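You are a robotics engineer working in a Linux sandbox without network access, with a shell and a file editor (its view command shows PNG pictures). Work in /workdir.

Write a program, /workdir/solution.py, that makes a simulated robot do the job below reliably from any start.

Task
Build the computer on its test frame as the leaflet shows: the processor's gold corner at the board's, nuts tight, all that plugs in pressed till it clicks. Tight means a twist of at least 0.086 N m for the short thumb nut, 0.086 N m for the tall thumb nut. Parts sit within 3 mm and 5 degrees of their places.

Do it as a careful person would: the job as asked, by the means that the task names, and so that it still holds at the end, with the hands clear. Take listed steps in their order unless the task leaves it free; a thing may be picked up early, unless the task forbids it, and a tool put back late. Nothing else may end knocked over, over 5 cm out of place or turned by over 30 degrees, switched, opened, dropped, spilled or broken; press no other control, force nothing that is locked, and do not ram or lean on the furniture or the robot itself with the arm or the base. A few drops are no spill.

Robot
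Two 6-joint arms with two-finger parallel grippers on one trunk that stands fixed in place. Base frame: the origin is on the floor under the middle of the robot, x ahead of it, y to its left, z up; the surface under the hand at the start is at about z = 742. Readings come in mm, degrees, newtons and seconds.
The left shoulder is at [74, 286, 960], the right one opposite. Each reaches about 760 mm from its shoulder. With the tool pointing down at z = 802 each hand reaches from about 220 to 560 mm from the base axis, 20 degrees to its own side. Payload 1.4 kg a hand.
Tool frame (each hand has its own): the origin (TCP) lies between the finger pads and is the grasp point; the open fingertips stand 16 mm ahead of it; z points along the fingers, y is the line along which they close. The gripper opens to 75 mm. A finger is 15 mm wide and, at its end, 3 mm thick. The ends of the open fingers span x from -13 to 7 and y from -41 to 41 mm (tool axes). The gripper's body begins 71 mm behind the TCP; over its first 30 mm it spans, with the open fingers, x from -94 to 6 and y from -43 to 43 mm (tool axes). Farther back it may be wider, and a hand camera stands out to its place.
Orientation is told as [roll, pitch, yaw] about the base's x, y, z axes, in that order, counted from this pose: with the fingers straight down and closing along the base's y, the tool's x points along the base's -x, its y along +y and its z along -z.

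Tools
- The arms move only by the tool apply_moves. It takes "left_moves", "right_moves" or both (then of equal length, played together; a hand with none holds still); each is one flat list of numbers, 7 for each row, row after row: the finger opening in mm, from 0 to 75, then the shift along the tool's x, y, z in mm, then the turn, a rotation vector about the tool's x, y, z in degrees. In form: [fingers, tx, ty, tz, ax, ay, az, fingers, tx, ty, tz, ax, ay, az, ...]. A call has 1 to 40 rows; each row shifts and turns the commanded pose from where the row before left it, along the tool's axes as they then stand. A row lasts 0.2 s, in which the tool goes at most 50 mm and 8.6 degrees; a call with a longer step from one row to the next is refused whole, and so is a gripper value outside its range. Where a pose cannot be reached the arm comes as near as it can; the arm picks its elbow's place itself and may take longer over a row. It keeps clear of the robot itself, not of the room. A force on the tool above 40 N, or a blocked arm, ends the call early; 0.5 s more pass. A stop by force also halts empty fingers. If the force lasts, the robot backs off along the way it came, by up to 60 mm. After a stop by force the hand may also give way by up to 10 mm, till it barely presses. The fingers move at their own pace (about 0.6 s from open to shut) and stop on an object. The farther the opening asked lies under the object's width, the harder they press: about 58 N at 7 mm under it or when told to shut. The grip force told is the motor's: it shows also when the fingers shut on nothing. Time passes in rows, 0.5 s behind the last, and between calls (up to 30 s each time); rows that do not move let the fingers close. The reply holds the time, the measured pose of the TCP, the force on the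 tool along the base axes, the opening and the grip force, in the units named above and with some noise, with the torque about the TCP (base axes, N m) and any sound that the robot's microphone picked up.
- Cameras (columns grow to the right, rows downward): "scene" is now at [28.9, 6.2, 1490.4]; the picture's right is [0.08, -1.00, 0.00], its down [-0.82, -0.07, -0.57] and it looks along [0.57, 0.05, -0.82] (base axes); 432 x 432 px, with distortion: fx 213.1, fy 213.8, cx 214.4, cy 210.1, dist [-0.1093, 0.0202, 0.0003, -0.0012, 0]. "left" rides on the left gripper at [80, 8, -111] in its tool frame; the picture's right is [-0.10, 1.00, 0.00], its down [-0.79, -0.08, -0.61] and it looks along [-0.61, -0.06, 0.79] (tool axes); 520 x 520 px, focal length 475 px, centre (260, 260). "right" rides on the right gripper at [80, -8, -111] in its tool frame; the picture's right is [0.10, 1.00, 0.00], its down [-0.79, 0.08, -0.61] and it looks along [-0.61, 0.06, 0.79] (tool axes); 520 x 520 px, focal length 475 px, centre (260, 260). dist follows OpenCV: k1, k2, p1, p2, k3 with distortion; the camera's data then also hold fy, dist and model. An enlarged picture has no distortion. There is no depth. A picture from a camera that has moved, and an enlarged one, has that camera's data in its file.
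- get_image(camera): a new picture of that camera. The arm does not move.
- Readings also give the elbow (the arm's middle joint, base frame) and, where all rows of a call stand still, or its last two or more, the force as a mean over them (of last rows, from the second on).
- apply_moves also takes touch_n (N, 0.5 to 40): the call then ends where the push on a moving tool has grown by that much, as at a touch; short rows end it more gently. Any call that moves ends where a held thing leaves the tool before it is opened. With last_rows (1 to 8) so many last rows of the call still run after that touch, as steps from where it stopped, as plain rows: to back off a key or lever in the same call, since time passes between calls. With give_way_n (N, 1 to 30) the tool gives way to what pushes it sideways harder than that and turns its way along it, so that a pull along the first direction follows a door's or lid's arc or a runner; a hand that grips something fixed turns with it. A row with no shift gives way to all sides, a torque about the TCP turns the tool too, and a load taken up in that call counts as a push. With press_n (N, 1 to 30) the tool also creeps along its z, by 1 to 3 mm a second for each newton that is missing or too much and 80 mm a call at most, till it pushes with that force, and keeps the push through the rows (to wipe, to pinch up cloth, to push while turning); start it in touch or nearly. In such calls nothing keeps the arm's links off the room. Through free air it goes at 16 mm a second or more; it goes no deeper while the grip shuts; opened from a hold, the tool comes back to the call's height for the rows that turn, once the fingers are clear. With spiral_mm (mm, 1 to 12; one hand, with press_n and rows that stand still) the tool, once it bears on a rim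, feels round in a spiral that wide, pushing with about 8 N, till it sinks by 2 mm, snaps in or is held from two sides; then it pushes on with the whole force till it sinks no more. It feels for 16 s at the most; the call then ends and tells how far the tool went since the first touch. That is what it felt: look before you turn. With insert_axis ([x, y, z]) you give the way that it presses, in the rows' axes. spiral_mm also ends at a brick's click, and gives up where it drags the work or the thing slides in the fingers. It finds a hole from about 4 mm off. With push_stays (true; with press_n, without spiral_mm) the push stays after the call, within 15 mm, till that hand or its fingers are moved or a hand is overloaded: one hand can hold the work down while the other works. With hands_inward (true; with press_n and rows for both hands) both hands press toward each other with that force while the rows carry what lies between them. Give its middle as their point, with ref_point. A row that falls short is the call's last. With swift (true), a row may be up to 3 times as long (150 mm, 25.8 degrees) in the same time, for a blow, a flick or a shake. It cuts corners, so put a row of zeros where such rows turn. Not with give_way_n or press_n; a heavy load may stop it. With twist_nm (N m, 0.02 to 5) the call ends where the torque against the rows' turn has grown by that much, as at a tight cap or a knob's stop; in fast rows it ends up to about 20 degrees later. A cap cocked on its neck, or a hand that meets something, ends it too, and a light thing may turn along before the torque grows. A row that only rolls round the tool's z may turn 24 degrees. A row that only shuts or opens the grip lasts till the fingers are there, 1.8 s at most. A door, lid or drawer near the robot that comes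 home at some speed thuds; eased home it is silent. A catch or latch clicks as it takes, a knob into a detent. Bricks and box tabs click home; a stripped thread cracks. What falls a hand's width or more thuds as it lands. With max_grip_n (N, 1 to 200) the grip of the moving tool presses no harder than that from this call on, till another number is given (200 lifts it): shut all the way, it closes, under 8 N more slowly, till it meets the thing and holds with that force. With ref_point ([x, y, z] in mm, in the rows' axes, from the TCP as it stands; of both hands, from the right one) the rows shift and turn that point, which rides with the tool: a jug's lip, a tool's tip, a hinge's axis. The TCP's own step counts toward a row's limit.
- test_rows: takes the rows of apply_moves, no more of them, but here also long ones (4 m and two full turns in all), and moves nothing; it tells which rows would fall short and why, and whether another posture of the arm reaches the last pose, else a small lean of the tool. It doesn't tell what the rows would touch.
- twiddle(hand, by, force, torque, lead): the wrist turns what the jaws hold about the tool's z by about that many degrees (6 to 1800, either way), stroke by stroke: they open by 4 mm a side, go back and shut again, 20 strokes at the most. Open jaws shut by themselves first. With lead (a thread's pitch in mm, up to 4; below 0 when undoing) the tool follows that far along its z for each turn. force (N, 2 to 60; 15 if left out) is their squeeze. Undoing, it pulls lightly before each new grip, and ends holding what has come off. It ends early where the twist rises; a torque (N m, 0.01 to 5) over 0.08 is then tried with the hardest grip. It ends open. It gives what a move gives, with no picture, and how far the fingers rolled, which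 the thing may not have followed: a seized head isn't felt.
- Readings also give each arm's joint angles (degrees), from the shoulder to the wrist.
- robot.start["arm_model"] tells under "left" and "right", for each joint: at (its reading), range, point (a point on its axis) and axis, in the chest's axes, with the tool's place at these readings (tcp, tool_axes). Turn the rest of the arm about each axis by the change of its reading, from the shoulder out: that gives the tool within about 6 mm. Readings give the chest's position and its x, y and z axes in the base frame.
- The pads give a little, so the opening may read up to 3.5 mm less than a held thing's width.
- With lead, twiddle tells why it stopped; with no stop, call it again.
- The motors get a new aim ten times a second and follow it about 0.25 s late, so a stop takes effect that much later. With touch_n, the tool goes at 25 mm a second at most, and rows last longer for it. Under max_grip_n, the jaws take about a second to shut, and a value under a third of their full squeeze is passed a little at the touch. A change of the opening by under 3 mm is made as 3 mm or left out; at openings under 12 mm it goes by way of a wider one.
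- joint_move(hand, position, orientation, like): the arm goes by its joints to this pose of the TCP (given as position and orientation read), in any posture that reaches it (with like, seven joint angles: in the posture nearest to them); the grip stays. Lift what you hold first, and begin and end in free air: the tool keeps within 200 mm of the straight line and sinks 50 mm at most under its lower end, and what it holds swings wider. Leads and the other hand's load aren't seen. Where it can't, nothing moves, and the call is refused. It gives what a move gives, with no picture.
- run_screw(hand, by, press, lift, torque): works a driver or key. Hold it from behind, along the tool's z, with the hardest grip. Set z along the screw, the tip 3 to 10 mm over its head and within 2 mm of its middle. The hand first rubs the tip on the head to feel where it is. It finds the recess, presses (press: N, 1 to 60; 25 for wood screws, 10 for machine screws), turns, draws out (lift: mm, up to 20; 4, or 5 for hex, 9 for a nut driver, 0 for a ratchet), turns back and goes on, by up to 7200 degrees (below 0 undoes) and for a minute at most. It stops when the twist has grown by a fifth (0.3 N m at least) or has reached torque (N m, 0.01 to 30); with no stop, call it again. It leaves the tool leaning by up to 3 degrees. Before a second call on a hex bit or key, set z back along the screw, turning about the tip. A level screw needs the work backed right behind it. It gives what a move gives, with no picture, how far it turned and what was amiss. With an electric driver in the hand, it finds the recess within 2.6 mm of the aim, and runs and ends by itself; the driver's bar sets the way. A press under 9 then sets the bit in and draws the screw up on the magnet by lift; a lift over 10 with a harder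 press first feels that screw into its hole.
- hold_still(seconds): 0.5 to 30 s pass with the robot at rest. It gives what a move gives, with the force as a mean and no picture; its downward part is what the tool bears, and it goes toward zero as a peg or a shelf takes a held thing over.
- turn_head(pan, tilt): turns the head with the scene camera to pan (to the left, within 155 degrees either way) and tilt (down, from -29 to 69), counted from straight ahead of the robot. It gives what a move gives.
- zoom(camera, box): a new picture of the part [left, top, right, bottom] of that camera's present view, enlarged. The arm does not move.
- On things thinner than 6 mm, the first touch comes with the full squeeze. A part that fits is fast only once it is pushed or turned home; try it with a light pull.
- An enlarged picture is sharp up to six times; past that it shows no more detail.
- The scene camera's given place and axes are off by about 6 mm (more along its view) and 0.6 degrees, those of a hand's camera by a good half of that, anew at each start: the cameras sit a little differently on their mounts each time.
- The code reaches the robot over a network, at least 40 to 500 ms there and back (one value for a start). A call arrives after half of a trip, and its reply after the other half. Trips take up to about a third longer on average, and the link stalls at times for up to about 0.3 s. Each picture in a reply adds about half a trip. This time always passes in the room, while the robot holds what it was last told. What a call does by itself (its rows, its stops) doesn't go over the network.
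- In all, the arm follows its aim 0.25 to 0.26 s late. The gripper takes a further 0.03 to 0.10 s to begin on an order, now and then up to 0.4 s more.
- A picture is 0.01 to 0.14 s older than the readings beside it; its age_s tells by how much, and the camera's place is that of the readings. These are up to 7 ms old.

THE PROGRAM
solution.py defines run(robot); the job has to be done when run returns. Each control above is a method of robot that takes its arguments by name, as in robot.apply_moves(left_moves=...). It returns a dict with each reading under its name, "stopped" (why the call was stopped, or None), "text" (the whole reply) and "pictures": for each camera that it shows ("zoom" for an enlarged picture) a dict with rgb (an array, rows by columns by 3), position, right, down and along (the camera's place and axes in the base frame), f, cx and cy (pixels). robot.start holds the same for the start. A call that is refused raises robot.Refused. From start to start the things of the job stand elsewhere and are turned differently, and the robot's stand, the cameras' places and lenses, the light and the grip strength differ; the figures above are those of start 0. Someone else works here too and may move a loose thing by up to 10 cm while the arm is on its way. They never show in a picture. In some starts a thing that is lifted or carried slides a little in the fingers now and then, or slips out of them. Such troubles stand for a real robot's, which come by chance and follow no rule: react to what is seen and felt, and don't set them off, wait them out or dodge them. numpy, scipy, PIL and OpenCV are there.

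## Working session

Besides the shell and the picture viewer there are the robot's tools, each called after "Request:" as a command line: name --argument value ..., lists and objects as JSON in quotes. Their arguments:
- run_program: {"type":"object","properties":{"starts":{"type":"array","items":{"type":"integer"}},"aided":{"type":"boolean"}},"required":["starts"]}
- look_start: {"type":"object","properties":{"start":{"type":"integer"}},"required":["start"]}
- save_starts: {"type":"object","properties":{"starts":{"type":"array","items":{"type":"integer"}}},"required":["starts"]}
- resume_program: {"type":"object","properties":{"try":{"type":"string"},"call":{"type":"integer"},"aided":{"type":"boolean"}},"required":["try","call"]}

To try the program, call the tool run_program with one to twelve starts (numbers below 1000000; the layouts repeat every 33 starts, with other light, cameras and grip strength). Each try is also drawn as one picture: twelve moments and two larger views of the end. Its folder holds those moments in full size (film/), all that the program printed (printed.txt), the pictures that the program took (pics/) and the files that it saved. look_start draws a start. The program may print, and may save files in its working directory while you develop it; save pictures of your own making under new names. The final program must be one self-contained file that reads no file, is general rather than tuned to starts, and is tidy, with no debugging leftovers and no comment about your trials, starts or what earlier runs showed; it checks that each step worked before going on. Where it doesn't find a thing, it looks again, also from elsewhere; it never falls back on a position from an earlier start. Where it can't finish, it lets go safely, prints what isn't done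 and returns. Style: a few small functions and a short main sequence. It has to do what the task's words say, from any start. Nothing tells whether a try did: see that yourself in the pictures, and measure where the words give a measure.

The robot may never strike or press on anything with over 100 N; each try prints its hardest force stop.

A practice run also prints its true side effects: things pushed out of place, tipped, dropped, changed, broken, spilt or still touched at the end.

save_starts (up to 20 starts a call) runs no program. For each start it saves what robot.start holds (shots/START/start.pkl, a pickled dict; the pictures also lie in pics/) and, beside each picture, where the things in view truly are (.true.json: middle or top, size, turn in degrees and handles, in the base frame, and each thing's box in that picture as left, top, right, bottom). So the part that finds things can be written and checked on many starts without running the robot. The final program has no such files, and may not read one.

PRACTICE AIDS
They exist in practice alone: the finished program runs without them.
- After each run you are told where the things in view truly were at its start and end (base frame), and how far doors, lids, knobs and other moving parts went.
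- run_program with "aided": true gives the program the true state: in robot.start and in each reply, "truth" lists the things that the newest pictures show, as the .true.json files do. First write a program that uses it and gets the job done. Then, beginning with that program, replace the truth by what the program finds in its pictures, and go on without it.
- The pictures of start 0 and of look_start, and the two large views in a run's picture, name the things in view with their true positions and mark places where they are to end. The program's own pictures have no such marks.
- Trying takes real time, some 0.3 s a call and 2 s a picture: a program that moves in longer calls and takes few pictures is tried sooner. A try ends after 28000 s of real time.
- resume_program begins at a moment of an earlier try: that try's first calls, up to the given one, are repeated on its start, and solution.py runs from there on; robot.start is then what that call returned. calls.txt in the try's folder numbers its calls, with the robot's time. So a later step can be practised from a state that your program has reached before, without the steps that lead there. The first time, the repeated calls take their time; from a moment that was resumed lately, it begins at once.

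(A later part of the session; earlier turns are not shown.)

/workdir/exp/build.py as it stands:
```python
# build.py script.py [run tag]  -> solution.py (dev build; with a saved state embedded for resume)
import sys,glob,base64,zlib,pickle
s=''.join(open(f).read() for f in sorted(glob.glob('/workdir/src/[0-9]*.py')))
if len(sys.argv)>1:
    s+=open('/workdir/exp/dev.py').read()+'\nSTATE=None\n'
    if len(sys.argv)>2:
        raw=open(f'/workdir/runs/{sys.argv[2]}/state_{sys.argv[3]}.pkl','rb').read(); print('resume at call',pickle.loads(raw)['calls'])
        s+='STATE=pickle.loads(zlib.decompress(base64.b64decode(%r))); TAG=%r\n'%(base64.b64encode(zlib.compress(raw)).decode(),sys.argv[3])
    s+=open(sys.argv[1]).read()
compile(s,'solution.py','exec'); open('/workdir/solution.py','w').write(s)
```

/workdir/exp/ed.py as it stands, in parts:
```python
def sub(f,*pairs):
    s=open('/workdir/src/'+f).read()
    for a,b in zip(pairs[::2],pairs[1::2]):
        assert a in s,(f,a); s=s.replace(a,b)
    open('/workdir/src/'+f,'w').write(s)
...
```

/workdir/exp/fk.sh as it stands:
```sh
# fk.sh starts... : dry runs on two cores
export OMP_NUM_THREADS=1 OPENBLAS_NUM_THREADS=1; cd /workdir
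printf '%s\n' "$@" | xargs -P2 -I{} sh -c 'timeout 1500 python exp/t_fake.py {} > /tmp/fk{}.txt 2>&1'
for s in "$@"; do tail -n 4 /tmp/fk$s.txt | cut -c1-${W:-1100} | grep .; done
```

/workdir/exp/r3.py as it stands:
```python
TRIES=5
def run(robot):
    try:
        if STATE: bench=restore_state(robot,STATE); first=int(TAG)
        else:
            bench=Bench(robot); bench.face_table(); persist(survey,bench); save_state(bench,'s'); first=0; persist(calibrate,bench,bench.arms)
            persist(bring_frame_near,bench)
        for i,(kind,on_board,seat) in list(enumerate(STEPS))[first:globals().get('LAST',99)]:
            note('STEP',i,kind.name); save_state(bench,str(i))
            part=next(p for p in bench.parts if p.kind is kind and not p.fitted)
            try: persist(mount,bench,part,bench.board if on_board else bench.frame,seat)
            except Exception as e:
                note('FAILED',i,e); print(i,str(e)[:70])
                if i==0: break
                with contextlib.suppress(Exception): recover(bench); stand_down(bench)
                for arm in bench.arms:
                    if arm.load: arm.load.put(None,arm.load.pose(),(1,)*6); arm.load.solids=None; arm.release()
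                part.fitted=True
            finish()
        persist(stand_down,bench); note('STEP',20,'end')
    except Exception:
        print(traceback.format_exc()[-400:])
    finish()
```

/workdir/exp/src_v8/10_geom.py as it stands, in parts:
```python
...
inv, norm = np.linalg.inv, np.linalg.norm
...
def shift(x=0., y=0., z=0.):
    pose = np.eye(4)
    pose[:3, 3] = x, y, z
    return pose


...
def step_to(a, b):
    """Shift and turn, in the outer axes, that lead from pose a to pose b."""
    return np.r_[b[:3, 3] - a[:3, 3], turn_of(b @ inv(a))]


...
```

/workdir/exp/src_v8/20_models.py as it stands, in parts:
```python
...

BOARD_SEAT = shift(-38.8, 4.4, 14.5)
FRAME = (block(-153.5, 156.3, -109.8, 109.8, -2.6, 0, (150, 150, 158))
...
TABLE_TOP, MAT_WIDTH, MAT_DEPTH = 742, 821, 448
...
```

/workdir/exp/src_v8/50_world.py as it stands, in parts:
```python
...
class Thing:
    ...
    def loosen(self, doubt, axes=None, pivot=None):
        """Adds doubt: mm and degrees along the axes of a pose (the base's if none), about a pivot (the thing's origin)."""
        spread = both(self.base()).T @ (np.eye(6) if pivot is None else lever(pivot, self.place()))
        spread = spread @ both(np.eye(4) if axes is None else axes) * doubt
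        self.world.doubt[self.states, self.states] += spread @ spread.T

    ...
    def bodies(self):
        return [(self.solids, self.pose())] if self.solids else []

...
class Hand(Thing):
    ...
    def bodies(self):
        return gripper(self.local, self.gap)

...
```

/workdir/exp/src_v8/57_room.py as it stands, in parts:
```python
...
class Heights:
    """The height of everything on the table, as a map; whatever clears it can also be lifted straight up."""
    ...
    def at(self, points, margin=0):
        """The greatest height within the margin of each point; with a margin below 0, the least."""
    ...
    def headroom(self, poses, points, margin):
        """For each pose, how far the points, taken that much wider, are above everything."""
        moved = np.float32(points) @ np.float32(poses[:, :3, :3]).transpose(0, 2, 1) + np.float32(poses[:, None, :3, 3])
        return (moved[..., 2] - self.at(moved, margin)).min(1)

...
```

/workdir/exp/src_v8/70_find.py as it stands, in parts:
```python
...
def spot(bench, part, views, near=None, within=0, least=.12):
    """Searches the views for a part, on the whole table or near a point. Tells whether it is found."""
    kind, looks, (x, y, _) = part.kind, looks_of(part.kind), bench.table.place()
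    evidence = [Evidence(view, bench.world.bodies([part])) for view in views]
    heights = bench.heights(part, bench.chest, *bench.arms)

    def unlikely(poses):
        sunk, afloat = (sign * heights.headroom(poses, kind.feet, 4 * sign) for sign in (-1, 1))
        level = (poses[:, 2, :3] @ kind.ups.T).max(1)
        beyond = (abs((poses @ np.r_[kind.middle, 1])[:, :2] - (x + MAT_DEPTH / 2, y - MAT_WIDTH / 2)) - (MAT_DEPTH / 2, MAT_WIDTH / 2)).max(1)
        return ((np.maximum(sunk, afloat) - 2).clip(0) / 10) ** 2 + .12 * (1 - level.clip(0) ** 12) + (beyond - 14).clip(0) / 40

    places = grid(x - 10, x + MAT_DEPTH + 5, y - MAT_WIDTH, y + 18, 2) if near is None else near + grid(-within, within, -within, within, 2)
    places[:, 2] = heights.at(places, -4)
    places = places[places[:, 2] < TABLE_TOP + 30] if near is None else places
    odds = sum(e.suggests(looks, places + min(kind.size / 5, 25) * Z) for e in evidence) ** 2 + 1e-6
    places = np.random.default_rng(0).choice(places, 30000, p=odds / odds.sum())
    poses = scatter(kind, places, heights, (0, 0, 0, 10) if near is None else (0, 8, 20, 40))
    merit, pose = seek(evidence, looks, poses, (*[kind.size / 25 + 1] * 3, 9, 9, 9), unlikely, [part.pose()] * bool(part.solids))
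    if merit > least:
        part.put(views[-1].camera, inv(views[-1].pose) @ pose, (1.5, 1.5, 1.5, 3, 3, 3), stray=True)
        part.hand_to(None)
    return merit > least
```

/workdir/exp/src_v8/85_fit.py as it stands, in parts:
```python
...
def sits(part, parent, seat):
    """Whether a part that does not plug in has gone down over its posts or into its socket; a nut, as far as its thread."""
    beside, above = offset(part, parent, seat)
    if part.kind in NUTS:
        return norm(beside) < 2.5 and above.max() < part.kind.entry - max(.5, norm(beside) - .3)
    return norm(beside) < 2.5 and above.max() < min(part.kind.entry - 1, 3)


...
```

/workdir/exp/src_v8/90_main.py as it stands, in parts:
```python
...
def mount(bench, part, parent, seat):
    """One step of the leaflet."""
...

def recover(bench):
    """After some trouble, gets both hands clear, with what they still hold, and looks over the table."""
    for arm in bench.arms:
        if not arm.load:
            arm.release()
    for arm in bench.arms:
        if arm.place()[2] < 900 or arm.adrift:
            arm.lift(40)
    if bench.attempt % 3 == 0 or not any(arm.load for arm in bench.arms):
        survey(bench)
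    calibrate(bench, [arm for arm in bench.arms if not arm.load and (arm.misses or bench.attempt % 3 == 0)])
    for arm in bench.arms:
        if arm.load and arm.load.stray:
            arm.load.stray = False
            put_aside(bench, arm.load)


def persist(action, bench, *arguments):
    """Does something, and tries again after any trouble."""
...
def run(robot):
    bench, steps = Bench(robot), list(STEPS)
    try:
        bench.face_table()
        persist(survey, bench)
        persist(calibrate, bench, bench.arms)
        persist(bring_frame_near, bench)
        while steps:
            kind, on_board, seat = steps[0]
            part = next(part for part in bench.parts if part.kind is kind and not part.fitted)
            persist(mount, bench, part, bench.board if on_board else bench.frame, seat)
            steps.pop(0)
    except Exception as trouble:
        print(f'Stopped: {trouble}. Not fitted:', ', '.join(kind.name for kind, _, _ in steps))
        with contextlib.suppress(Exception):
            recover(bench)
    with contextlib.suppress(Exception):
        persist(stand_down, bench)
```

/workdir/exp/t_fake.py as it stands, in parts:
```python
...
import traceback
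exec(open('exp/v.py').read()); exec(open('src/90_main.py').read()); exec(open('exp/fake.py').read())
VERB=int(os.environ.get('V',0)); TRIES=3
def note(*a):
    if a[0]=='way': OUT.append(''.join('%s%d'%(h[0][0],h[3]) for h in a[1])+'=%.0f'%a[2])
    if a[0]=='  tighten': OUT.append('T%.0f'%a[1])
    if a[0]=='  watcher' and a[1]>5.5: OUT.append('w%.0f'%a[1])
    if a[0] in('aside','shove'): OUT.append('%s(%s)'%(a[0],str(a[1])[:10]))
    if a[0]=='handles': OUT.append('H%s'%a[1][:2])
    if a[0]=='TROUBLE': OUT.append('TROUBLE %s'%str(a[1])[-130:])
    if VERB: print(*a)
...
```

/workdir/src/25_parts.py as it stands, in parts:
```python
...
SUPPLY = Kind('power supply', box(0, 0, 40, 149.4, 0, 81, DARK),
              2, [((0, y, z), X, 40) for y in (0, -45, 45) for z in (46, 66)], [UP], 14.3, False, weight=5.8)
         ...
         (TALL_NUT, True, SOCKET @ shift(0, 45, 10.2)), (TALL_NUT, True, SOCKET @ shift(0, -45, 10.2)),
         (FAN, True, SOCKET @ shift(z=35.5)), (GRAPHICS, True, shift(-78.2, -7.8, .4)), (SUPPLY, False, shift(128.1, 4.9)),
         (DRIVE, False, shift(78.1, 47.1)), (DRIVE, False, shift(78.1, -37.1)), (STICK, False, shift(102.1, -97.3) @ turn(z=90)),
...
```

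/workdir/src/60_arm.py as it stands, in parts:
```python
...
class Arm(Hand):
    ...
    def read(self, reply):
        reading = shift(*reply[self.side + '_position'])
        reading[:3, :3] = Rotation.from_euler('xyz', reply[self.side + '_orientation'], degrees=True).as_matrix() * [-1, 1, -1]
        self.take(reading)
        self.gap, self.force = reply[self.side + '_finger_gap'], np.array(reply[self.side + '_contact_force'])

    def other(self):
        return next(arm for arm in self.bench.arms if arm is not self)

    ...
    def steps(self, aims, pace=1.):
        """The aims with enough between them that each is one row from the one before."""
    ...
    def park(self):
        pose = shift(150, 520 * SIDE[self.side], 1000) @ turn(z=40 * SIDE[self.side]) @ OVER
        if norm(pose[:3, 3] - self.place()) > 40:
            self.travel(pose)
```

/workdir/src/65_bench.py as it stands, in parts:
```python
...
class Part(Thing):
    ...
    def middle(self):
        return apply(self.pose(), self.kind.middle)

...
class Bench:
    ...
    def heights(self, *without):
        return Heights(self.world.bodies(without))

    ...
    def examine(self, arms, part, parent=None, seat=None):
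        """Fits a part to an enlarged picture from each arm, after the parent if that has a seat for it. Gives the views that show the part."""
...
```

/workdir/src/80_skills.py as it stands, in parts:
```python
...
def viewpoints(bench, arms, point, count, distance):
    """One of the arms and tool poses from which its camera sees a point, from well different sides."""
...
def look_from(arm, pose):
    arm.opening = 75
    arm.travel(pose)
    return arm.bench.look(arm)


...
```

```bash
cd /workdir; cat src/75_plan.py
```

```text
# ---------------------------------------------------------------- choosing how to hold and carry a part

PAD = grid(-4.5, 5, -8.2, TIP, 1.5)[:, [0, 2, 1]]
Hold = collections.namedtuple('Hold', 'arm tool width')  # the tool's pose is in the part's axes
Way = collections.namedtuple('Way', 'cost holds goal meeting', defaults=(None, None, None))


@functools.cache
def holds(kind):
    """The ways to hold a kind of part: the tool's poses in the part's axes, the widths there and how poor each hold is."""
    found = []
    for point, axis, width in kind.pinches:
        fingers = np.concatenate(hand_dots(width + 1.5)[:2] + (PALM_DOTS,))
        for angle, way, bite in itertools.product(range(0, 360, 5), (1, -1), (-1, 0, 1, 2, 4, 7, 11)):
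            along = apply(turn(*axis * angle), np.roll(axis, 1))
            if (kind.ups @ along).min() > -.5 or axis is Z and len(kind.turns) > 4 and angle:
                continue
            pose = shift(*(point - (TIP - bite) * along))
            pose[:3, :3] = np.c_[np.cross(way * axis, along), way * axis, along]
            touch = apply(pose, PAD)[np.all([kind.within(apply(pose, PAD + s * (width / 2 - .8) * Y)) for s in (1, -1)], 0)]
            if len(touch) > 3 and not kind.within(apply(pose, fingers)).any():
                tight = any(kind.within(apply(pose, fingers + off)).any() for off in (4 * X, -4 * X, 2 * Z))
                top = kind.points[:, 2].max()
                shallow = max(touch[:, 2].min() - max(top / 2, top - 35), 0) * (kind.size > 100 and axis is not Z)
                found.append((pose, width, 10 / len(touch) + 100 / len(touch) ** 2 + abs(bite) / 40 + 2 * tight + shallow / 10
                              + norm((touch.mean(0) - kind.middle)[:2]) / 40))
    return tuple(map(np.array, zip(*found)))


def reach_cost(arm, poses, heights, gaps):
    """The cost of having the tool at each of these poses, and of lifting it from there."""
    cost = 3 * (1 + poses[:, 2, 2]) + np.maximum(*(strain(arm.joints_at(shift(z=z) @ poses)) for z in (0, 50)))
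    cost[cost < 6] += (8 - heights.wrist_room(arm, poses[cost < 6])).clip(0) / 4
    cost[cost < 6] += (130 - norm(body_at(poses[cost < 6])[..., :2] - MAST, axis=2).min(1)).clip(0) / 12
    for gap in gaps:
        cost[cost < 6] += heights.squeeze(poses[cost < 6], gap) / len(gaps)
    return np.where(cost < 6, cost, np.inf)


def off_centre(tools, seat):
    """How far beside the middle of a seat the fingertips push, with the tool at a pose or at each of many."""
    return norm((tools @ np.r_[0, 0, TIP - 4, 1] - seat[:, 3])[..., :2], axis=-1)


def fitting_cost(arm, kind, seat, poses, heights):
    """The cost of fitting a part with the tool in each of these poses: for a poor view of its foot and for a poor push."""
    cameras, foot = poses @ arm.camera.local, seat[:3, 3] + (kind.entry + 2) * Z
    sight = unit(foot - cameras[:, :3, 3])
    cost = (1.5 * heights.sight(foot[None], cameras[:, :3, 3])[1] + 1.5 * ((sight * cameras[:, :3, 2]).sum(1) < .9)
            + (.3 - norm(sight[:, :2], axis=1)).clip(0) * kind.middle[2] / 5)
    if not kind.clicks:
        return cost
    joints = arm.joints_at(poses)
    give = lead(arm.side, joints, -27 * Z, foot)
    body = distance_to(CHEST, body_at(chain(arm.side, joints + give)[0])).min(1)
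    return (cost + ((abs(give).max(1) - 10).clip(0) / 3) ** 2 + strain(joints + give).clip(max=4) + (8 - body).clip(0, 16) / 4
            + (off_centre(poses, seat) / 20) ** 2)


def options(arm, kind, tools, widths, pose, heights, seated=False):
    """For each hold, the cost of having the part in this pose with it, and the turn of the part that suits it best."""
    poses = pose @ kind.turns[:, None] @ tools
    askew = abs(poses[..., 2, 1])
    upright, cost = (poses[..., 2, 2] < -.5) & (askew < (.55 if len(kind.turns) > 4 else .75)), np.full(poses.shape[:2], np.inf)
    for width in np.unique(widths):
        chosen = upright & (widths == width)
        cost[chosen] = reach_cost(arm, poses[chosen], heights, (opening_for(width), width)) + 5 * askew[chosen]
    free = np.isfinite(cost)
    if seated and free.any():
        cost[free] += fitting_cost(arm, kind, pose, poses[free], heights)
    elif free.any():
        cost[free] += heights.sight(apply(pose, kind.middle)[None] + 5 * Z, (poses[free] @ arm.camera.local)[:, :3, 3])[1]
    return cost.min(0), kind.turns[cost.argmin(0)]


def clearance(first, first_gap, second, second_gap, every=1):
    """For pairs of tool poses, how far the two grippers are from each other; less for their bodies than for their tips."""
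    room = np.inf
    for step, gap, other_gap in ((inv(first) @ second, second_gap, first_gap), (inv(second) @ first, first_gap, second_gap)):
        for points, spare in zip(hand_dots(gap), (0, 3, 10)):
            moved = np.float32(points[::every]) @ np.float32(step[:, :3, :3]).transpose(0, 2, 1) + np.float32(step[:, None, :3, 3])
            moved[..., 1] = abs(moved[..., 1])
            room = np.minimum(room, np.minimum(distance_to(PALM + WRIST, moved), distance_to(FINGER_BULK, moved - other_gap / 2 * Y)).min(1) - spare)
    return room


def meeting_for(giver, taker, kind, heights):
    """The cost and the part's pose for passing it from one hold to the other."""
    poses = np.tile(np.eye(4), (4000, 1, 1))
    poses[:, :3, :3] = Rotation.random(len(poses), 0).as_matrix()
    poses[:, :3, 3] = np.random.default_rng(0).uniform((340, -60, 880), (440, 60, 950), (len(poses), 3)) - poses[:, :3, :3] @ kind.middle
    cost = (1 - poses[:, 2, 2]) * norm(kind.middle) / 40
    for hold in (giver, taker):
        tools = poses @ hold.tool
        inward = -tools[:, 1, 2] * SIDE[hold.arm.side]
        cost += np.where(inward > .3, 1 - inward + tools[:, 2, 2].clip(0) * 2, np.inf)
        for back in (0, 100):
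            cost += strain(hold.arm.joints_at(tools @ shift(z=-back))) / 2
            free = np.flatnonzero(cost < 6)
            drawn = tools[free] @ shift(z=-back)
            cost[free[(heights.headroom(drawn, BODY_DOTS, 18) < 25) | (heights.wrist_room(hold.arm, drawn) < 10)]] = np.inf
    cost += np.where(apart(*((hold.arm.shoulder, poses @ hold.tool) for hold in (giver, taker))) > 140, 0, np.inf)
    return (cost.min(), poses[cost.argmin()]) if cost.min() < 6 else (np.inf, None)


class Planner:
    """Finds the best way to bring one part to a pose: in one hand, from hand to hand, or by setting it down on the way.

    After trouble, its liking for the holds varies at random, and it tires of the hold that a hand may already have."""

    def __init__(self, bench, part, seat=None, without=None):
        self.bench, self.part, self.kind, self.heights, self.known = bench, part, part.kind, bench.heights(part, without, *bench.arms), {}
        self.start, self.seat, (self.tools, self.widths, self.poor) = part.pose(), seat, holds(part.kind)
        whim = np.random.default_rng(bench.attempt).normal(size=(3, 4)) * (1.5, 1.5, 1.5, .05)
        self.poor = self.poor + .5 * min(bench.attempt, 3) * (1 + np.sin((self.tools[:, :3] * whim).sum((1, 2))))
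        if not part.parent:
            self.start = shift(z=np.clip(-self.heights.headroom(self.start[None], self.kind.feet, -2)[0], 0, 2.5)) @ self.start
        elif part.holder():
            self.tools, self.widths = np.r_[self.tools, [inv(part.local) @ shift(z=-1.5)]], np.r_[self.widths, part.holder().gap + 1]
            self.poor = np.r_[self.poor, 0]

    def options(self, arm, pose):
        key, last = (arm, pose.tobytes()), np.arange(len(self.tools)) == len(holds(self.kind)[0])
        if pose is self.start and self.part.holder():
            return np.where(last & (arm is self.part.holder()), 0, np.inf), np.tile(UP, (len(last), 1, 1))
            cost, turns = options(arm, self.kind, self.tools, self.widths, pose, self.heights, pose is self.seat)
            self.known[key] = cost + self.poor / 2 + last * (pose is self.seat) * 12 * (self.bench.attempt % 2 == 0), turns

    def least(self, pose):
        """The least cost of having the part in this pose."""
        return min(self.options(arm, pose)[0].min() for arm in self.bench.arms)

    def direct(self, start, goal):
        ways = []
        for arm in self.bench.arms:
            (first, taken), (second, left) = self.options(arm, start), self.options(arm, goal)
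            k = (first + second).argmin()
            ways.append(Way(first[k] + second[k], [Hold(arm, taken[k] @ self.tools[k], self.widths[k])], goal @ left[k] @ inv(taken[k])))
        return min(ways, key=lambda way: way.cost)

    def passed(self, start, goal, giver, taker):
        tools, widths, poor, random = self.tools, self.widths, self.poor, np.random.default_rng(0)
        (first, taken), (second, left) = self.options(giver, start), self.options(taker, goal)
        if not np.isfinite(first.min() + second.min()):
            return Way(np.inf)
        a, b = (random.choice(len(tools), 60000, p=np.exp(-c) / np.exp(-c).sum()) for c in (first, second))
        turns = self.kind.turns[random.integers(len(self.kind.turns), size=len(a))]
        mine, yours = taken[a] @ tools[a], turns @ tools[b]
        roomy = ((mine[:, :3, 2] * yours[:, :3, 2]).sum(1) < .6) & (norm((mine - yours) @ (*WRIST_MIDDLE, 1), axis=1) > 145)
        cost = np.where(roomy & (roomy.cumsum() <= 3000), 2 + first[a] + second[b] + (poor[a] + poor[b]) / 2, np.inf)
        for count, every, spare in ((3000, 9, (0, 0)), (700, 3, (0, 11)), (200, 1, (0, 11)), (200, 1, (11, 0))):
            best = np.argsort(cost)[:count]
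            best, before, cost = best[np.isfinite(cost[best])], cost, np.full(len(a), np.inf)
            for gaps in set(zip(widths[a[best]], widths[b[best]])):
                k = best[(widths[a[best]] == gaps[0]) & (widths[b[best]] == gaps[1])]
                room = clearance(mine[k], gaps[0] + spare[0], yours[k], gaps[1] + spare[1], every)
                cost[k] = before[k] + np.where(room > 2, 1.5 / room.clip(2), np.inf)
        ways = [Way(np.inf)]
        for k in np.argsort(cost)[:min(30, np.isfinite(cost).sum())]:
            pair = Hold(giver, mine[k], widths[a[k]]), Hold(taker, yours[k], widths[b[k]])
            more, meeting = meeting_for(*pair, self.kind, self.heights)
            ways.append(Way(cost[k] + more / 2, pair, goal @ left[b[k]] @ inv(turns[k]), meeting))
            if sum(way.meeting is not None for way in ways) == 4:
                break
        return min(ways, key=lambda way: way.cost)

    def leg(self, start, goal, bound=np.inf):
        way = self.direct(start, goal)
        for giver, taker in itertools.permutations(self.bench.arms if self.kind.weight < 3 else (), 2):
            if self.options(giver, start)[0].min() + self.options(taker, goal)[0].min() + 4 < min(way.cost, bound):
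                way = min(way, self.passed(start, goal, giver, taker), key=lambda way: way.cost)
        return way

    def rests(self, kept_free=()):
        """Poses on the mat or a tray in which the part could be set down, with room round it."""
        kind, (x, y, _) = self.kind, self.bench.table.place()
        if kind is BOARD:
            yield from (self.bench.trays[0].pose() @ LEFT_HOMES[0][1] @ turn(z=angle) for angle in (0, 90, 180, 270))
        heights = Heights(self.bench.world.bodies([self.part, *self.bench.arms]) + [
            (block(-160, 160, -116, 116, 0, 9, BLACK), pose) for pose in (self.bench.frame.pose(), *kept_free)])
        places = grid(max(x + 35, 230), x + MAT_DEPTH, y - MAT_WIDTH + 35, y, 8)
        places[:, 2] = heights.at(places)
        places = places[(places[:, 2] - heights.at(places, -min(np.ptp(kind.points[:, :2]) / 2 + 8, 24)) < 1) & (places[:, 2] < TABLE_TOP + 9)]
        far = np.sort([norm((places - arm.shoulder)[:, :2], axis=1) for arm in self.bench.arms], 0)
        for rest in kind.rests:
            for angle in np.arange(0, 360 / len(kind.turns) if abs(rest[2, 2]) > .9 else 360, 45):
                points = apply(turn(z=angle) @ rest, kind.dots) * [1, 1, 0]
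                points = points[np.unique(points // 10, axis=0, return_index=True)[1]]
                cost = (far[0] - 420).clip(0) / 60 + (far[1] - 520).clip(0) / 200 + (300 - places[:, 0]).clip(0) / 60
                for margin, over, price in ((10, 1, np.inf), (18, 8, 1), (35, 15, 1), (60, 30, 1)):
                    cost += np.where(heights.at(places[:, None] + points, margin).max(1) > places[:, 2] + over, price, 0)
                for _ in range(4):
                    if np.isfinite(cost).any():
                        place = places[cost.argmin()]
                        cost[norm(places - place, axis=1) < 80] = np.inf
                        yield shift(*place) @ turn(z=angle) @ rest

    def to_seat(self, fair):
        """The way to the seat or, if that costs more than is fair, maybe to a resting place from which the seat is easily reached."""
        start, seat = self.start, self.seat
        best = self.leg(start, seat)
        if best.cost > fair and self.least(seat) + 5 < best.cost:
            for rest in sorted(self.rests(), key=lambda rest: sum(
                    min(self.direct(*ends).cost, 7 + self.least(rest)) for ends in ((start, rest), (rest, seat))))[:8]:
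                first = self.leg(start, rest, best.cost - 4)
                cost = first.cost + 2 + (self.leg(rest, seat, best.cost - first.cost - 2).cost if first.cost + 4 < best.cost else np.inf)
                best = first._replace(cost=cost) if cost < best.cost else best
        return best

    def to_rest(self, kept_free=()):
        """The way to a resting place."""
        rests = list(self.rests(kept_free))
        best = min((self.direct(self.start, rest) for rest in rests), key=lambda way: way.cost, default=Way(np.inf))
        for rest in rests:
            best = best if np.isfinite(best.cost) else self.leg(self.start, rest)
        if not np.isfinite(best.cost) and self.part.holder():
            best = min((self.righted(rest) for rest in rests), key=lambda way: way.cost, default=best)
        if not np.isfinite(best.cost):
            raise Trouble(f'there is no place for the {self.part.name}')
        return best

    def righted(self, rest):
        """The way to a resting place for a part that hangs askew: when it meets the table, it will pivot in the fingers."""
        angles = np.arange(-90, 91, 10)
        tools = np.array([self.tools[-1] @ about(8 * Z, np.r_[0 * Z, angle * Y]) for angle in angles])
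        cost, turns = options(self.part.holder(), self.kind, tools, self.widths[-1] + 0 * angles, rest, self.heights)
        k = (cost + abs(angles) / 20).argmin()
        return Way(cost[k] + abs(angles[k]) / 20, goal=rest @ turns[k] @ tools[k] @ inv(self.tools[-1]))


def slides(bench, part, heights, random, count=2000, step=6):
    """Ways in which a fingertip may push a part through its middle or drag it by its top, as far as nothing is in the way.

    Gives for each where the fingertip starts, its move, whether it drags, the part's shift and turn, and a cost for where it ends."""
    def spatial(flat, z=0):
        return np.stack([flat.real, flat.imag, z + 0 * flat.real], -1)

    points = random.permutation(apply(part.pose(), part.kind.dots))[:120]
    middle, spokes = part.middle() @ [1, 1j, 0], (points - part.middle()) @ [1, 1j, 0]
    ways, drags = np.exp(2j * np.pi * random.random(count)), random.random(count) < .6
    behind = (Heights(part.bodies()).at(spatial(middle - np.arange(100)[:, None] * ways), 2) < TABLE_TOP).argmax(0)
    grips = np.where(drags, .7 * random.choice(spokes, count), -(behind + random.uniform(4, 10, count)) * ways)
    angles, free, found = np.zeros(count), np.ones(count, bool), []
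    sunk = (heights.at(points, -1) - points[:, 2] - 1).clip(0).sum()
    for length in range(step, 150, step):
        angles = angles + step * (ways * np.conj(grips * np.exp(1j * angles))).imag / (abs(grips) ** 2 + part.kind.size ** 2 / 10)
        shifts = length * ways + grips * (1 - np.exp(1j * angles))
        moved = spatial(middle + shifts[:, None] + spokes * np.exp(1j * angles)[:, None], points[:, 2])
        ground, ends = heights.at(moved, -1), spatial(middle + shifts)
        inside = apply(inv(bench.table.pose()), ends)[:, :2] / (MAT_DEPTH, -MAT_WIDTH)
        free &= ((ground - points[:, 2] - 1).clip(0).sum(1) < sunk + 3) & (abs(inside - .5) < np.maximum(.46, abs(inside[0] - .5))).all(1)
        far = np.min([norm((ends - arm.shoulder)[:, :2], axis=1) for arm in bench.arms], 0)
        cost = (sum(heights.at(moved, margin) > ground.min(1, keepdims=True) + 3 for margin in (5, 12, 25)).mean(1) * 2
                + (far - 430).clip(0) / 50 + (240 - ends[:, 0]).clip(0) / 30 + length / 200 + 25 / length)
        found += [np.c_[spatial(middle + grips), spatial((length + 6 * ~drags) * ways), drags,
                        spatial(shifts), np.degrees(angles)[:, None] * Z, cost][free]]
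    found = np.concatenate(found)
    return [np.split(row, [3, 6, 7, 13]) for row in found[np.argsort(found[:, -1] - random.gumbel(0, .4, len(found)))[:400]]]


def shove_for(bench, part):
    """The arm, the tool's pose, its move and the force with which shut fingertips best shove a part to where it can be taken, and that pose."""
    kind, planner, own, tips, found = part.kind, Planner(bench, part), Heights(part.bodies()), hand_dots(0)[0], []
    heights, pose, middle = planner.heights, part.pose(), part.middle()
    up = pose[:3, :3] @ kind.ups[(kind.ups @ pose[2, :3]).argmax()]
    level = about(middle, np.r_[0 * Z, unit(np.cross(up, Z)) * np.degrees(np.arccos(min(up[2], 1)))]) @ pose
    tools = np.array([turn(z=yaw) @ turn(x=sway) @ turn(y=pitch) @ OVER @ shift(z=-TIP)
                      for yaw in range(0, 360, 30) for sway in (-25, 0, 25) for pitch in (-45, -25, 0, 20)])
    for start, move, drags, step, cost in slides(bench, part, heights, np.random.default_rng(bench.attempt)):
        poses = shift(*start) @ tools
        on_part = own.headroom(poses, tips, 0)
        on_rest = np.min([heights.headroom(shift(*share * move) @ poses, tips, 3) for share in np.linspace(0, 1, 16)], 0)
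        poses[:, 2, 3] -= np.minimum(on_part, on_rest)
        bears = on_part < on_rest - .5 if drags else (on_part > on_rest) & (own.headroom(shift(*14 * unit(move)) @ poses, tips, 0) < -2)
        for arm in bench.arms if bears.any() else ():
            costs = np.max([reach_cost(arm, shift(*share * move + Z) @ poses[bears], heights, [0]) for share in (0, .5, 1)], 0)
            if np.isfinite(costs.min()):
                end = about(middle, step) @ level
                end = shift(z=-heights.headroom(end[None], kind.feet, -1)[0]) @ end
                total = cost[0] / 2 + costs.min() / 2 + min(planner.least(end), 8) + drags[0] * (1 + 8 * norm(up[:2]))
                found.append((total, arm, poses[bears][costs.argmin()], move, 5 if drags else 1, end))
                break
        if len(found) == 25:
            break
    if not found:
        raise Trouble(f'no way is free to take the {part.name}')
    note('shove', min(f[0] for f in found), len(found))
    return min(found, key=lambda f: f[0])[1:]


def swept(bench, part, moves):
    """Whether the frame would touch a part if it were drawn by each of these moves."""
    points = apply(part.pose(), part.kind.dots[::5]) - moves[:, None, None] * np.linspace(.1, 1, 7)[:, None, None]
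    return (abs(apply(inv(bench.frame.pose()), points)[..., :2]) < (162, 118)).all(-1).any((1, 2))


def best_move(bench):
    """How to draw the frame, past the trays, so that the hands reach its seats best."""
    frame, (front, _, _) = bench.frame.pose(), bench.table.place()
    seats = np.array([apply(frame @ BOARD_SEAT if on_board else frame, seat[:3, 3]) for _, on_board, seat in STEPS])
    kinds = [kind for kind, _, _ in STEPS]
    trays = Heights([body for tray in bench.trays for body in tray.bodies()])
    moves = np.r_[[0 * Z], grid(-260, 1, -120, 121, 6)]
    way = apply(frame, dots(FRAME[:1], 10)) + moves[:, None, None] * np.linspace(.2, 1, 5)[:, None, None]
    blocked = ((trays.at(way, 5) > TABLE_TOP).sum((1, 2))
               + 1.5 * sum(swept(bench, part, moves) for part in bench.parts if part.solids and not part.parent))
    moved = seats + moves[:, None]
    left, right = (norm((moved - arm.shoulder)[..., :2], axis=2) for arm in bench.arms)
    awkward = (np.minimum(left, right) - 440).clip(0) ** 2 + 3 * (275 - moved[..., 0]).clip(0) ** 2
    heavy = (left[:, kinds.index(BOARD)] - 490).clip(0) ** 2 + (right[:, kinds.index(SUPPLY)] - 540).clip(0) ** 2
    cost = awkward @ [3 if kind in NUTS else 1 for kind in kinds] / 2000 + heavy / 100 + norm(moves, axis=1) / 200 + moves.any(1) * (3 + 5 * blocked)
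    cost[1:][(way[1:, -1, :, 0].min(1) < front + 3) | (norm(moves[1:], axis=1) < 12)] = np.inf
    return moves[cost.argmin()]


def handles(bench, move):
    """A hold on the frame for each hand, on either side of the line along which it is to move."""
    (tools, widths, _), frame, costs = holds(TEST_FRAME), bench.frame.pose(), []
    heights = Heights(bench.world.bodies([bench.frame, *bench.arms]) + [(FRAME[:1], pose) for pose in (frame, shift(*move) @ frame)])
    for arm in bench.arms:
        aside = apply(frame, tools[:, :3, 3] + TIP * tools[:, :3, 2]) - frame[:3, 3]
        aside = aside @ unit(np.cross(move, Z)) * SIDE[arm.side]
        cost = sum(options(arm, TEST_FRAME, tools, widths, shift(*part * move) @ frame, heights)[0] for part in (0, 1)) + 100 / aside.clip(1)
        depth = tools[:, 2, 3] + TIP * tools[:, 2, 2]
        whim = np.random.default_rng(bench.attempt).random(len(tools)) * bench.attempt
        costs.append(cost + abs(depth - np.where(widths > 12, 12, 7)) / 4 + whim)
    a, b = (np.ravel(k) for k in np.meshgrid(*(np.argsort(cost)[:60] for cost in costs)))
    cost = costs[0][a] + costs[1][b] + np.where(clearance(tools[a], 26, tools[b], 26, 5) > 12, 0, np.inf)
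    cost += (190 - apart(*((arm.shoulder, shift(*move) @ frame @ tools[k]) for arm, k in zip(bench.arms, (a, b))))).clip(0) / 8
    if not np.isfinite(cost.min()):
        raise Trouble('the hands cannot take hold of the frame')
    return [Hold(arm, tools[k[cost.argmin()]], widths[k[cost.argmin()]]) for arm, k in zip(bench.arms, (a, b))]
```

```bash
cd /workdir; cat > /tmp/e.py <<'EOF'
exec(open('/workdir/exp/ed.py').read())
sub('70_find.py',
"""    heights = bench.heights(part, bench.chest, *bench.arms)

    def unlikely(poses):
        sunk, afloat = (sign * heights.headroom(poses, kind.feet, 4 * sign) for sign in (-1, 1))
        level = (poses[:, 2, :3] @ kind.ups.T).max(1)
        beyond = (abs((poses @ np.r_[kind.middle, 1])[:, :2] - (x + MAT_DEPTH / 2, y - MAT_WIDTH / 2)) - (MAT_DEPTH / 2, MAT_WIDTH / 2)).max(1)
        return ((np.maximum(sunk, afloat) - 2).clip(0) / 10) ** 2 + .12 * (1 - level.clip(0) ** 12) + (beyond - 14).clip(0) / 40
""","""    heights, fixtures = bench.heights(part, bench.chest, *bench.arms), Heights(bench.table.bodies())

    def unlikely(poses):
        sunk, afloat = (sign * heights.headroom(poses, kind.feet, 4 * sign) for sign in (-1, 1))
        level, middles = (poses[:, 2, :3] @ kind.ups.T).max(1), poses[:, :3] @ np.r_[kind.middle, 1]
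        beyond = (abs(middles[:, :2] - (x + MAT_DEPTH / 2, y - MAT_WIDTH / 2)) - (MAT_DEPTH / 2, MAT_WIDTH / 2)).max(1)
        return (((np.maximum(sunk, afloat) - 2).clip(0) / 10) ** 2 + .12 * (1 - level.clip(0) ** 12) + (beyond - 14).clip(0) / 40
                + .5 * (middles[:, 2] > TABLE_TOP + 20) * (fixtures.at(middles, 8) > TABLE_TOP + 1)
                + .12 * sum(norm(middles - place, axis=1) < 20 for place in part.missed[-3:]))
""")
sub('25_parts.py',"SUPPLY, False, shift(128.1, 4.9))","SUPPLY, False, SUPPLY_SEAT)")
sub('20_models.py',"BOARD_SEAT = shift(-38.8, 4.4, 14.5)","BOARD_SEAT, SUPPLY_SEAT = shift(-38.8, 4.4, 14.5), shift(128.1, 4.9)")
sub('90_main.py',
"""def recover(bench):""","""def check_supply(bench):
    \"\"\"Nothing holds the power supply in its seat: looks at it again, and puts it back if it has been knocked.\"\"\"
    part = next(part for part in bench.parts if part.kind is SUPPLY)
    arm, poses = viewpoints(bench, bench.arms, part.middle(), 1, 330)
    for pose in poses * part.fitted:
        arm.other().park()
        look_from(arm, pose)
        part.loosen((1, 1, 1, 2, 2, 1))
        part.fitted = bool(bench.examine([arm], part, bench.frame, SUPPLY_SEAT)) and sits(part, bench.frame, SUPPLY_SEAT)
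        part.stray = not part.fitted
        note('  supply', part.fitted, step_to(SUPPLY_SEAT, part.local))
    mount(bench, part, bench.frame, SUPPLY_SEAT)


def recover(bench):""",
"""            steps.pop(0)
""","""            steps.pop(0)
        persist(check_supply, bench)
""")
EOF
python /tmp/e.py; sed -i 's/        persist(stand_down,bench); note/        note("STEP",20,"check"); persist(check_supply,bench); persist(stand_down,bench); note/' exp/r3.py; cat src/50_world.py; cat exp/t_fake.py | head -80
```

```text
# ---------------------------------------------------------------- what is where: one Kalman filter over things, hands and cameras

def lever(point, pivot):
    """Restates a small motion about a point as one about the pivot."""
    matrix = np.eye(6)
    matrix[:3, 3:] = np.radians(np.cross(np.eye(3), pivot - point)).T
    return matrix


def both(pose):
    return np.kron(np.eye(2), pose[:3, :3])


class Thing:
    """A shape whose pose is known, within some doubt, in the axes of the thing that carries it."""

    def __init__(self, world, name, solids, parent=None, local=None, doubt=(0,) * 6):
        self.world, self.name, self.solids = world, name, solids
        self.parent, self.local = parent, np.eye(4) if local is None else local
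        self.states = world.admit(self, doubt)

    def base(self):
        return self.parent.pose() if self.parent else np.eye(4)

    def pose(self):
        return self.base() @ self.local

    def place(self):
        return self.pose()[:3, 3]

    def levers(self, pivot):
        """How the thing moves about the pivot with each of the filter's states."""
        matrix = self.parent.levers(pivot) if self.parent else np.zeros((6, len(self.world.doubt)))
        matrix[:, self.states] += lever(self.place(), pivot) @ both(self.base())
        return matrix

    def correct(self, change):
        self.local = about(self.local[:3, 3], change[self.states]) @ self.local

    def loosen(self, doubt, axes=None, pivot=None):
        """Adds doubt: mm and degrees along the axes of a pose (the base's if none), about a pivot (the thing's origin)."""
        spread = both(self.base()).T @ (np.eye(6) if pivot is None else lever(pivot, self.place()))
        spread = spread @ both(np.eye(4) if axes is None else axes) * doubt
        self.world.doubt[self.states, self.states] += spread @ spread.T

    def unsettle(self):
        """Allows for a push or a slip that has moved the thing."""
        if isinstance(self.parent, Hand):
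            self.loosen((SLIDE, .3, SLIDE, 1, 12, 1), self.base(), self.parent.place())
        elif self.parent:
            self.parent.unsettle()
        else:
            self.loosen((5, 5, .2, .05, .05, 2))

    def settle(self, parent, local, doubt):
        """Forgets where the thing was and takes it to be at this pose on the parent."""
        self.parent, self.local = parent, local
        self.world.doubt[self.states] = self.world.doubt[:, self.states] = 0
        self.loosen(doubt, self.pose())

    def hand_to(self, parent):
        """From now on the thing, where it is, moves with this parent (None: it stands on the table)."""
        pose, change = self.pose(), np.eye(len(self.world.doubt))
        relative = self.levers(pose[:3, 3]) - (parent.levers(pose[:3, 3]) if parent else 0)
        self.parent = parent
        self.local = inv(self.base()) @ pose
        change[self.states] = both(self.base()).T @ relative
        self.world.doubt = change @ self.world.doubt @ change.T

    def bodies(self):
        return [(self.solids, self.pose())] if self.solids else []

    def seen_bodies(self):
        return self.bodies()

    def rides_on(self, other):
        return self is other or bool(self.parent) and self.parent.rides_on(other)


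class Hand(Thing):
    """A gripper. Its pose is the reading, corrected for errors of the tool, the joints, the stand and for passing play."""

    PLAY = np.array([1.4, 1.4, 1.4, .25, .25, .25])
    DOUBT = np.r_[[2] * 3, [1.5] * 3, [.6, 1, 1, 2.5, 1.5, 2], [4] * 3, [.4] * 3, PLAY]

    def __init__(self, world, side):
        super().__init__(world, side, None, doubt=self.DOUBT)
        self.side, self.shoulder = side, np.array([60, 300 * SIDE[side], 960.])
        self.errors, self.gap, self.joints = np.zeros((4, 6)), 75., None
        self.camera = Thing(world, side, None, self, MOUNT[side], (3, 1.7, 3.7, .3, .3, .3))

    def take(self, reading):
        """Takes in a new reading; the farther the arm has gone, the less of its play is as it was."""
        if self.joints is not None:
            keep = np.exp(-norm(step_to(chain(self.side, self.joints)[0], reading) * [1, 1, 1, 3, 3, 3]) / 250)
            doubt, play = self.world.doubt, slice(self.states.stop - 6, self.states.stop)
            self.errors = self.errors * [[1], [1], [1], [keep]]
            doubt[play] *= keep
            doubt[:, play] *= keep
            doubt[play, play] += np.diag(self.PLAY ** 2 * (1 - keep ** 2))
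        self.joints = joints_for(self.side, reading)
        self.local = self.pose_at(self.joints)

    def pose_at(self, joints):
        tool, offsets, stand, play = self.errors
        pose = about(self.shoulder, stand) @ chain(self.side, joints + offsets)[0] @ about(0 * Z, tool)
        return about(pose[:3, 3], play) @ pose

    def joints_at(self, poses):
        """What the joints will read when the tool truly is at a pose, or at each of many."""
        tool, offsets, stand, play = self.errors
        plain = inv(about(0 * Z, play)) @ poses
        plain[..., :3, 3] = poses[..., :3, 3] - play[:3]
        return joints_for(self.side, inv(about(self.shoulder, stand)) @ plain @ inv(about(0 * Z, tool))) - offsets

    def levers(self, pivot):
        matrix = np.zeros((6, len(self.world.doubt)))
        matrix[:, self.states] = lever(self.place(), pivot) @ np.hstack(
            [both(self.local), jacobian(self.side, self.joints), lever(self.shoulder, self.place()), np.eye(6)])
        return matrix

    def unsettle(self):
        play = slice(self.states.stop - 6, self.states.stop)
        self.world.doubt[play, play] += np.diag(self.PLAY * 2) ** 2

    def forget(self):
        """Forgets what has been learnt of the errors."""
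        self.world.doubt[self.states] = self.world.doubt[:, self.states] = self.errors[:] = 0
        self.world.doubt[self.states, self.states] = np.diag(self.DOUBT ** 2)
        self.local = self.pose_at(self.joints)

    def correct(self, change):
        self.errors = self.errors + change[self.states].reshape(4, 6)
        self.local = self.pose_at(self.joints)

    def bodies(self):
        return gripper(self.local, self.gap)

    def seen_bodies(self):
        return self.bodies()[:2]


DEPTH, SECOND, HELD, STILL, SLIDE, LEAST, SWELL = .5, .1, 1.05, 1.35, 4.5, .17, .25


class World:
    FLOOR = np.diag([.15, .15, .15, .05, .05, .05]) ** 2

    def __init__(self):
        self.things, self.doubt = [], np.zeros((0, 0))

    def admit(self, thing, doubt):
        known = len(self.doubt)
        self.doubt = np.pad(self.doubt, (0, len(doubt)))
        self.doubt[known:, known:] = np.diag(np.square(doubt))
        self.things.append(thing)
        return slice(known, len(self.doubt))

    def bodies(self, without=()):
        return [body for thing in self.things if thing not in without for body in thing.bodies()]

    def spread(self, thing, other, pivot):
        """The levers and the covariance of one thing's motion against another's."""
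        levers = thing.levers(pivot) - other.levers(pivot)
        return levers, levers @ self.doubt @ levers.T + self.FLOOR

    def learn(self, levers, spread, motion, information):
        gain = self.doubt @ levers.T @ inv(spread)
        self.doubt = self.doubt - gain @ (spread - inv(information)) @ gain.T
        self.doubt = (self.doubt + self.doubt.T) / 2
        for thing in self.things:
            thing.correct(gain @ motion)

    def impose(self, thing, other, pose, doubt, axes):
        """Learns that a thing is at a pose, as seen from another, within a doubt along and about the axes of a third pose."""
        pivot, step = axes[:3, 3], pose @ inv(thing.pose())
        levers, spread = self.spread(thing, other, pivot)
        weight = both(axes) / np.square(doubt) @ both(axes).T
        information = weight + inv(spread)
        self.learn(levers, spread, np.linalg.solve(information, weight @ np.r_[apply(step, pivot) - pivot, turn_of(step)]), information)

    def remember(self):
        """Gives a function that undoes all that is learnt from now on."""
        doubt, states = self.doubt.copy(), [dict(vars(thing)) for thing in self.things]

        def undo():
            self.doubt = doubt
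            for thing, state in zip(self.things, states):
                vars(thing).update(state)
        return undo

    def match(self, view, thing, group, least):
        """Fits a group of things that move with one thing to a view, and learns from it if the edges are there. Gives their support."""
        view.pose, bodies = view.camera.pose(), [body for other in group for body in other.seen_bodies()]
        corners = np.concatenate([apply(pose, solid.box) for solids, pose in bodies for solid in solids])
        depth = np.r_[DEPTH * (corners.mean(0) - view.pose[:3, 3]) / norm(np.ptp(corners, axis=0)), 0, 0, 0]
        levers, spread = self.spread(thing, view.camera, thing.place())
        spread += np.outer(depth, depth)
        motion, information, support = locate(view, bodies, self.bodies(group), thing.place(), spread)
        if len(support) >= 12 and support.mean() > least:
            self.learn(levers, spread, motion, information)
        return support

    def observe(self, thing, *views, whole=None, least=.24):
        """Learns from some views where a thing is, with all that rides on it or on the whole.

        If its edges are few or a hand holds it, it may have moved: then it is also sought with more doubt, and the better result stands.
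        Gives for each view whether it shows the thing, or None if too little of it is in sight."""
        group, start = [other for other in self.things if other.rides_on(whole or thing)], self.remember()
        first = [self.match(view, thing, group, least) for view in views]
        counts = np.array([len(support) for support in first])
        merits = np.array([support.sum() for support in first]) / counts.clip(1)
        held = isinstance(thing.parent, Hand)
        if held or (merits[counts >= 12] < .42).any():
            keep = self.remember()
            start()
            for shaken in [thing] + [view.camera.parent for view in views if view.camera.parent and not view.placed]:
                shaken.unsettle()
            better = np.array([(support := self.match(view, thing, group, least + SECOND)).sum() / max(len(support), count, 1)
                               for view, count in zip(views, counts)])
            if (better - merits * (HELD if held else STILL))[counts >= 12].sum() > 0 and better.max() > least + SECOND:
                merits, least = better, least + SECOND
            else:
                keep()
        self.merits = merits
        for view, merit in zip(views, merits):
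            view.pose, view.placed = view.camera.pose(), view.placed or merit > least
        return [None if count < 12 else bool(merit > least) for merit, count in zip(merits, counts)]
# vision-free dry run of the whole job on surveyed layouts
import traceback
exec(open('exp/v.py').read()); exec(open('src/90_main.py').read()); exec(open('exp/fake.py').read())
VERB=int(os.environ.get('V',0)); TRIES=3
def note(*a):
    if a[0]=='way': OUT.append(''.join('%s%d'%(h[0][0],h[3]) for h in a[1])+'=%.0f'%a[2])
    if a[0]=='  tighten': OUT.append('T%.0f'%a[1])
    if a[0]=='  watcher' and a[1]>5.5: OUT.append('w%.0f'%a[1])
    if a[0] in('aside','shove'): OUT.append('%s(%s)'%(a[0],str(a[1])[:10]))
    if a[0]=='handles': OUT.append('H%s'%a[1][:2])
    if a[0]=='TROUBLE': OUT.append('TROUBLE %s'%str(a[1])[-130:])
    if VERB: print(*a)
class Sim:
    def __init__(s,b): s.b=b; s.pose={a.side:chain(a.side,a.joints)[0] for a in b.arms}; s.gap={a.side:75 for a in b.arms}; s.width={}; s.t=0; s.snap=False; s.turned=0
    def reply(s,text='',stopped=None):
        r=dict(text=text,stopped=stopped)
        for k,P in s.pose.items(): r.update({k+'_position':P[:3,3],k+'_orientation':Rotation.from_matrix(P[:3,:3]*[-1,1,-1]).as_euler('xyz',degrees=True),k+'_finger_gap':s.gap[k],k+'_contact_force':[0,0,0]})
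        return r
    def apply_moves(s,**k):
        for a in s.b.arms:
            if a.side+'_moves' not in k: continue
            rows=np.reshape(k[a.side+'_moves'],(-1,7)); f=3 if k.get('swift') else 1; s.t+=len(rows)*.2+.8
            assert len(rows)<=40 and norm(rows[:,1:4],axis=1).max()<50*f and norm(rows[:,4:],axis=1).max()<8.6*f,rows
            if k.get('twist_nm') and s.turned>2200: return s.reply('stopped: the torque grew; the commanded pose is now the measured one','torque')
            for r in rows:
                P=s.pose[a.side]=s.pose[a.side]@shift(*r[1:4])@turn(*r[4:]); s.turned+=max(r[6],0)*(r[0]==0)
                d=distance_to(CHEST,apply(P,BODY_DOTS)).min()
                if d<2: OUT.append('CHEST%.0f'%d)
                if 0<=s.gap[a.side]: 
                    near=apart((a.shoulder,P),(a.other().shoulder,s.pose[a.other().side]))
                    if near<135: OUT.append('ARMS%.0f'%near)
            s.gap[a.side]=rows[0,0] or s.width[a.side]
        t,s.snap='snap'*s.snap,False
        return s.reply(t)
_close,_stroke,_handles,_tighten=close_on,stroke,handles,tighten
def close_on(b,p,h): b.robot.width[h.arm.side]=h.width-1; _close(b,p,h)
def stroke(p,a,*r): a.bench.robot.width[a.side]=14; return _stroke(p,a,*r)
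def tighten(b,*r): b.robot.turned=0; _tighten(b,*r)
def handles(b,m):
    pair=_handles(b,m); b.robot.width={h.arm.side:h.width for h in pair}; return pair
Arm.land=lambda s,poses,f,p: s.glide(*poses)
def push(s,pose,f,p): s.bench.robot.snap=bool(f[2]<-10); s.glide(pose); return True
Arm.push=push; Bench.look=lambda s,a:1; Bench.examine=lambda *a:[1]; Bench.picture=lambda *a:1; World.observe=lambda *a,**k:[1]; Part.turn_round=lambda *a:False
World.impose=lambda *a:None; DRAG=DRAG*0
_draw=draw_frame
def draw_frame(b,m):
    global lead
    keep=lead; lead=lambda *a:0
    try: _draw(b,m)
    finally: lead=keep
def spot(b,p,*a,**k): return bool(p.solids)
def survey(b):
    for a in b.arms: a.park()
for s in map(int,sys.argv[1:]):
    b=laid(s); b.robot=Sim(b); OUT=[]; t0=time.time()
    for p in b.parts:
        if not p.solids: p.put(None,shift(200,150,748)@p.kind.rests[1],(1,)*6,stray=True)
        elif p.stray:
            P=p.pose(); 
            if tilt_of(P)<25: P=shift(*P[:3,3])@turn(z=yaw_of(P))
            p.local=shift(z=-b.heights(p,b.chest,*b.arms).headroom(P[None],p.kind.feet,0)[0])@P
    persist(bring_frame_near,b)
    for i,(kind,on_board,seat) in enumerate(STEPS):
        part=next(p for p in b.parts if p.kind is kind and not p.fitted); OUT.append('|%d'%i); t=time.time(); parent=b.board if on_board else b.frame
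        if os.environ.get('AT2')==str(i): exec(open('/tmp/at2.py').read()); sys.exit()
        if os.environ.get('AT')==str(i): exec(open('/tmp/at.py').read()); sys.exit()
        if os.environ.get('AT'): part.fitted=True; part.put(parent,seat,(1,)*6); continue
        try: persist(mount,b,part,parent,seat)
        except Exception as e:
            part.fitted=True; part.settle(parent,seat,(1,)*6)
            for a in b.arms: a.release(); a.lift(40); a.park()
        if time.time()-t>15: OUT.append('(%.0fs)'%(time.time()-t))
    print(s,' '.join(k for k,_ in itertools.groupby(OUT)).replace(' |','|'),'sim %.0f cpu %.0f\n'%(b.robot.t,time.time()-t0),flush=True)
```

```bash
cd /workdir; W=1200 bash exp/fk.sh 8 15; python exp/build.py exp/r3.py; wc -l solution.py; mkdir -p exp/src_v9; cp src/*.py exp/src_v9/
```

```text
8 H[-26. -54.]|0 l10=4|1 l35=4 T3|2 l1r91=8 TROUBLE erve(view.camera.parent.other(), view)                         ^^^^^^^^^^^ AttributeError: 'int' object has no attribute 'camera'  l64r34=5 TROUBLE erve(view.camera.parent.other(), view)                         ^^^^^^^^^^^ AttributeError: 'int' object has no attribute 'camera'  l51r45=5 TROUBLE erve(view.camera.parent.other(), view)                         ^^^^^^^^^^^ AttributeError: 'int' object has no attribute 'camera' |3 l10=4|4 l52=9 r5=2 (36s)|5 l5=1|6 l25=2|7 r5=1|8 r5=1|9 r0=1|10 l10r110=5 TROUBLE erve(view.camera.parent.other(), view)                         ^^^^^^^^^^^ AttributeError: 'int' object has no attribute 'camera'  l59r61=5 TROUBLE erve(view.camera.parent.other(), view)                         ^^^^^^^^^^^ AttributeError: 'int' object has no attribute 'camera'  l71r29=4 TROUBLE erve(view.camera.parent.other(), view)                         ^^^^^^^^^^^ AttributeError: 'int' object has no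 attribute 'camera' |11 l4r86=5 TROUBLE erve(view.camera.parent.other(), view)                         ^^^^^^^^^^^ AttributeError: 'int' object has no attribute 'camera'  l44r61=5 TROUBLE erve(view.camera.parent.other(), view)     
15 aside(cooler fan) H[-74. -90.]|0 l5=6|1 l8r90=8 TROUBLE erve(view.camera.parent.other(), view)                         ^^^^^^^^^^^ AttributeError: 'int' object has no attribute 'camera'  l53r47=5 TROUBLE erve(view.camera.parent.other(), view)                         ^^^^^^^^^^^ AttributeError: 'int' object has no attribute 'camera'  l53r47=5 TROUBLE erve(view.camera.parent.other(), view)                         ^^^^^^^^^^^ AttributeError: 'int' object has no attribute 'camera' |2 l0=8 l35=4 T2 (19s)|3 l0=3|4 l7r98=8 TROUBLE erve(view.camera.parent.other(), view)                         ^^^^^^^^^^^ AttributeError: 'int' object has no attribute 'camera'  l58=12 l10r86=9 TROUBLE erve(view.camera.parent.other(), view)                         ^^^^^^^^^^^ AttributeError: 'int' object has no attribute 'camera'  l64r35=7 TROUBLE erve(view.camera.parent.other(), view)                         ^^^^^^^^^^^ AttributeError: 'int' object has no attribute 'camera'  (50s)|5 l5=1|6 l15=1|7 r5=1|8 r10=2|9 r5=1|10 l12r98=5 TROUBLE erve(view.camera.parent.other(), view)                         ^^^^^^^^^^^ AttributeError: 'int' object has no attribute 'camera'  l59r64=5 TROUBLE erve(view.camera.paren
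2429 solution.py
```

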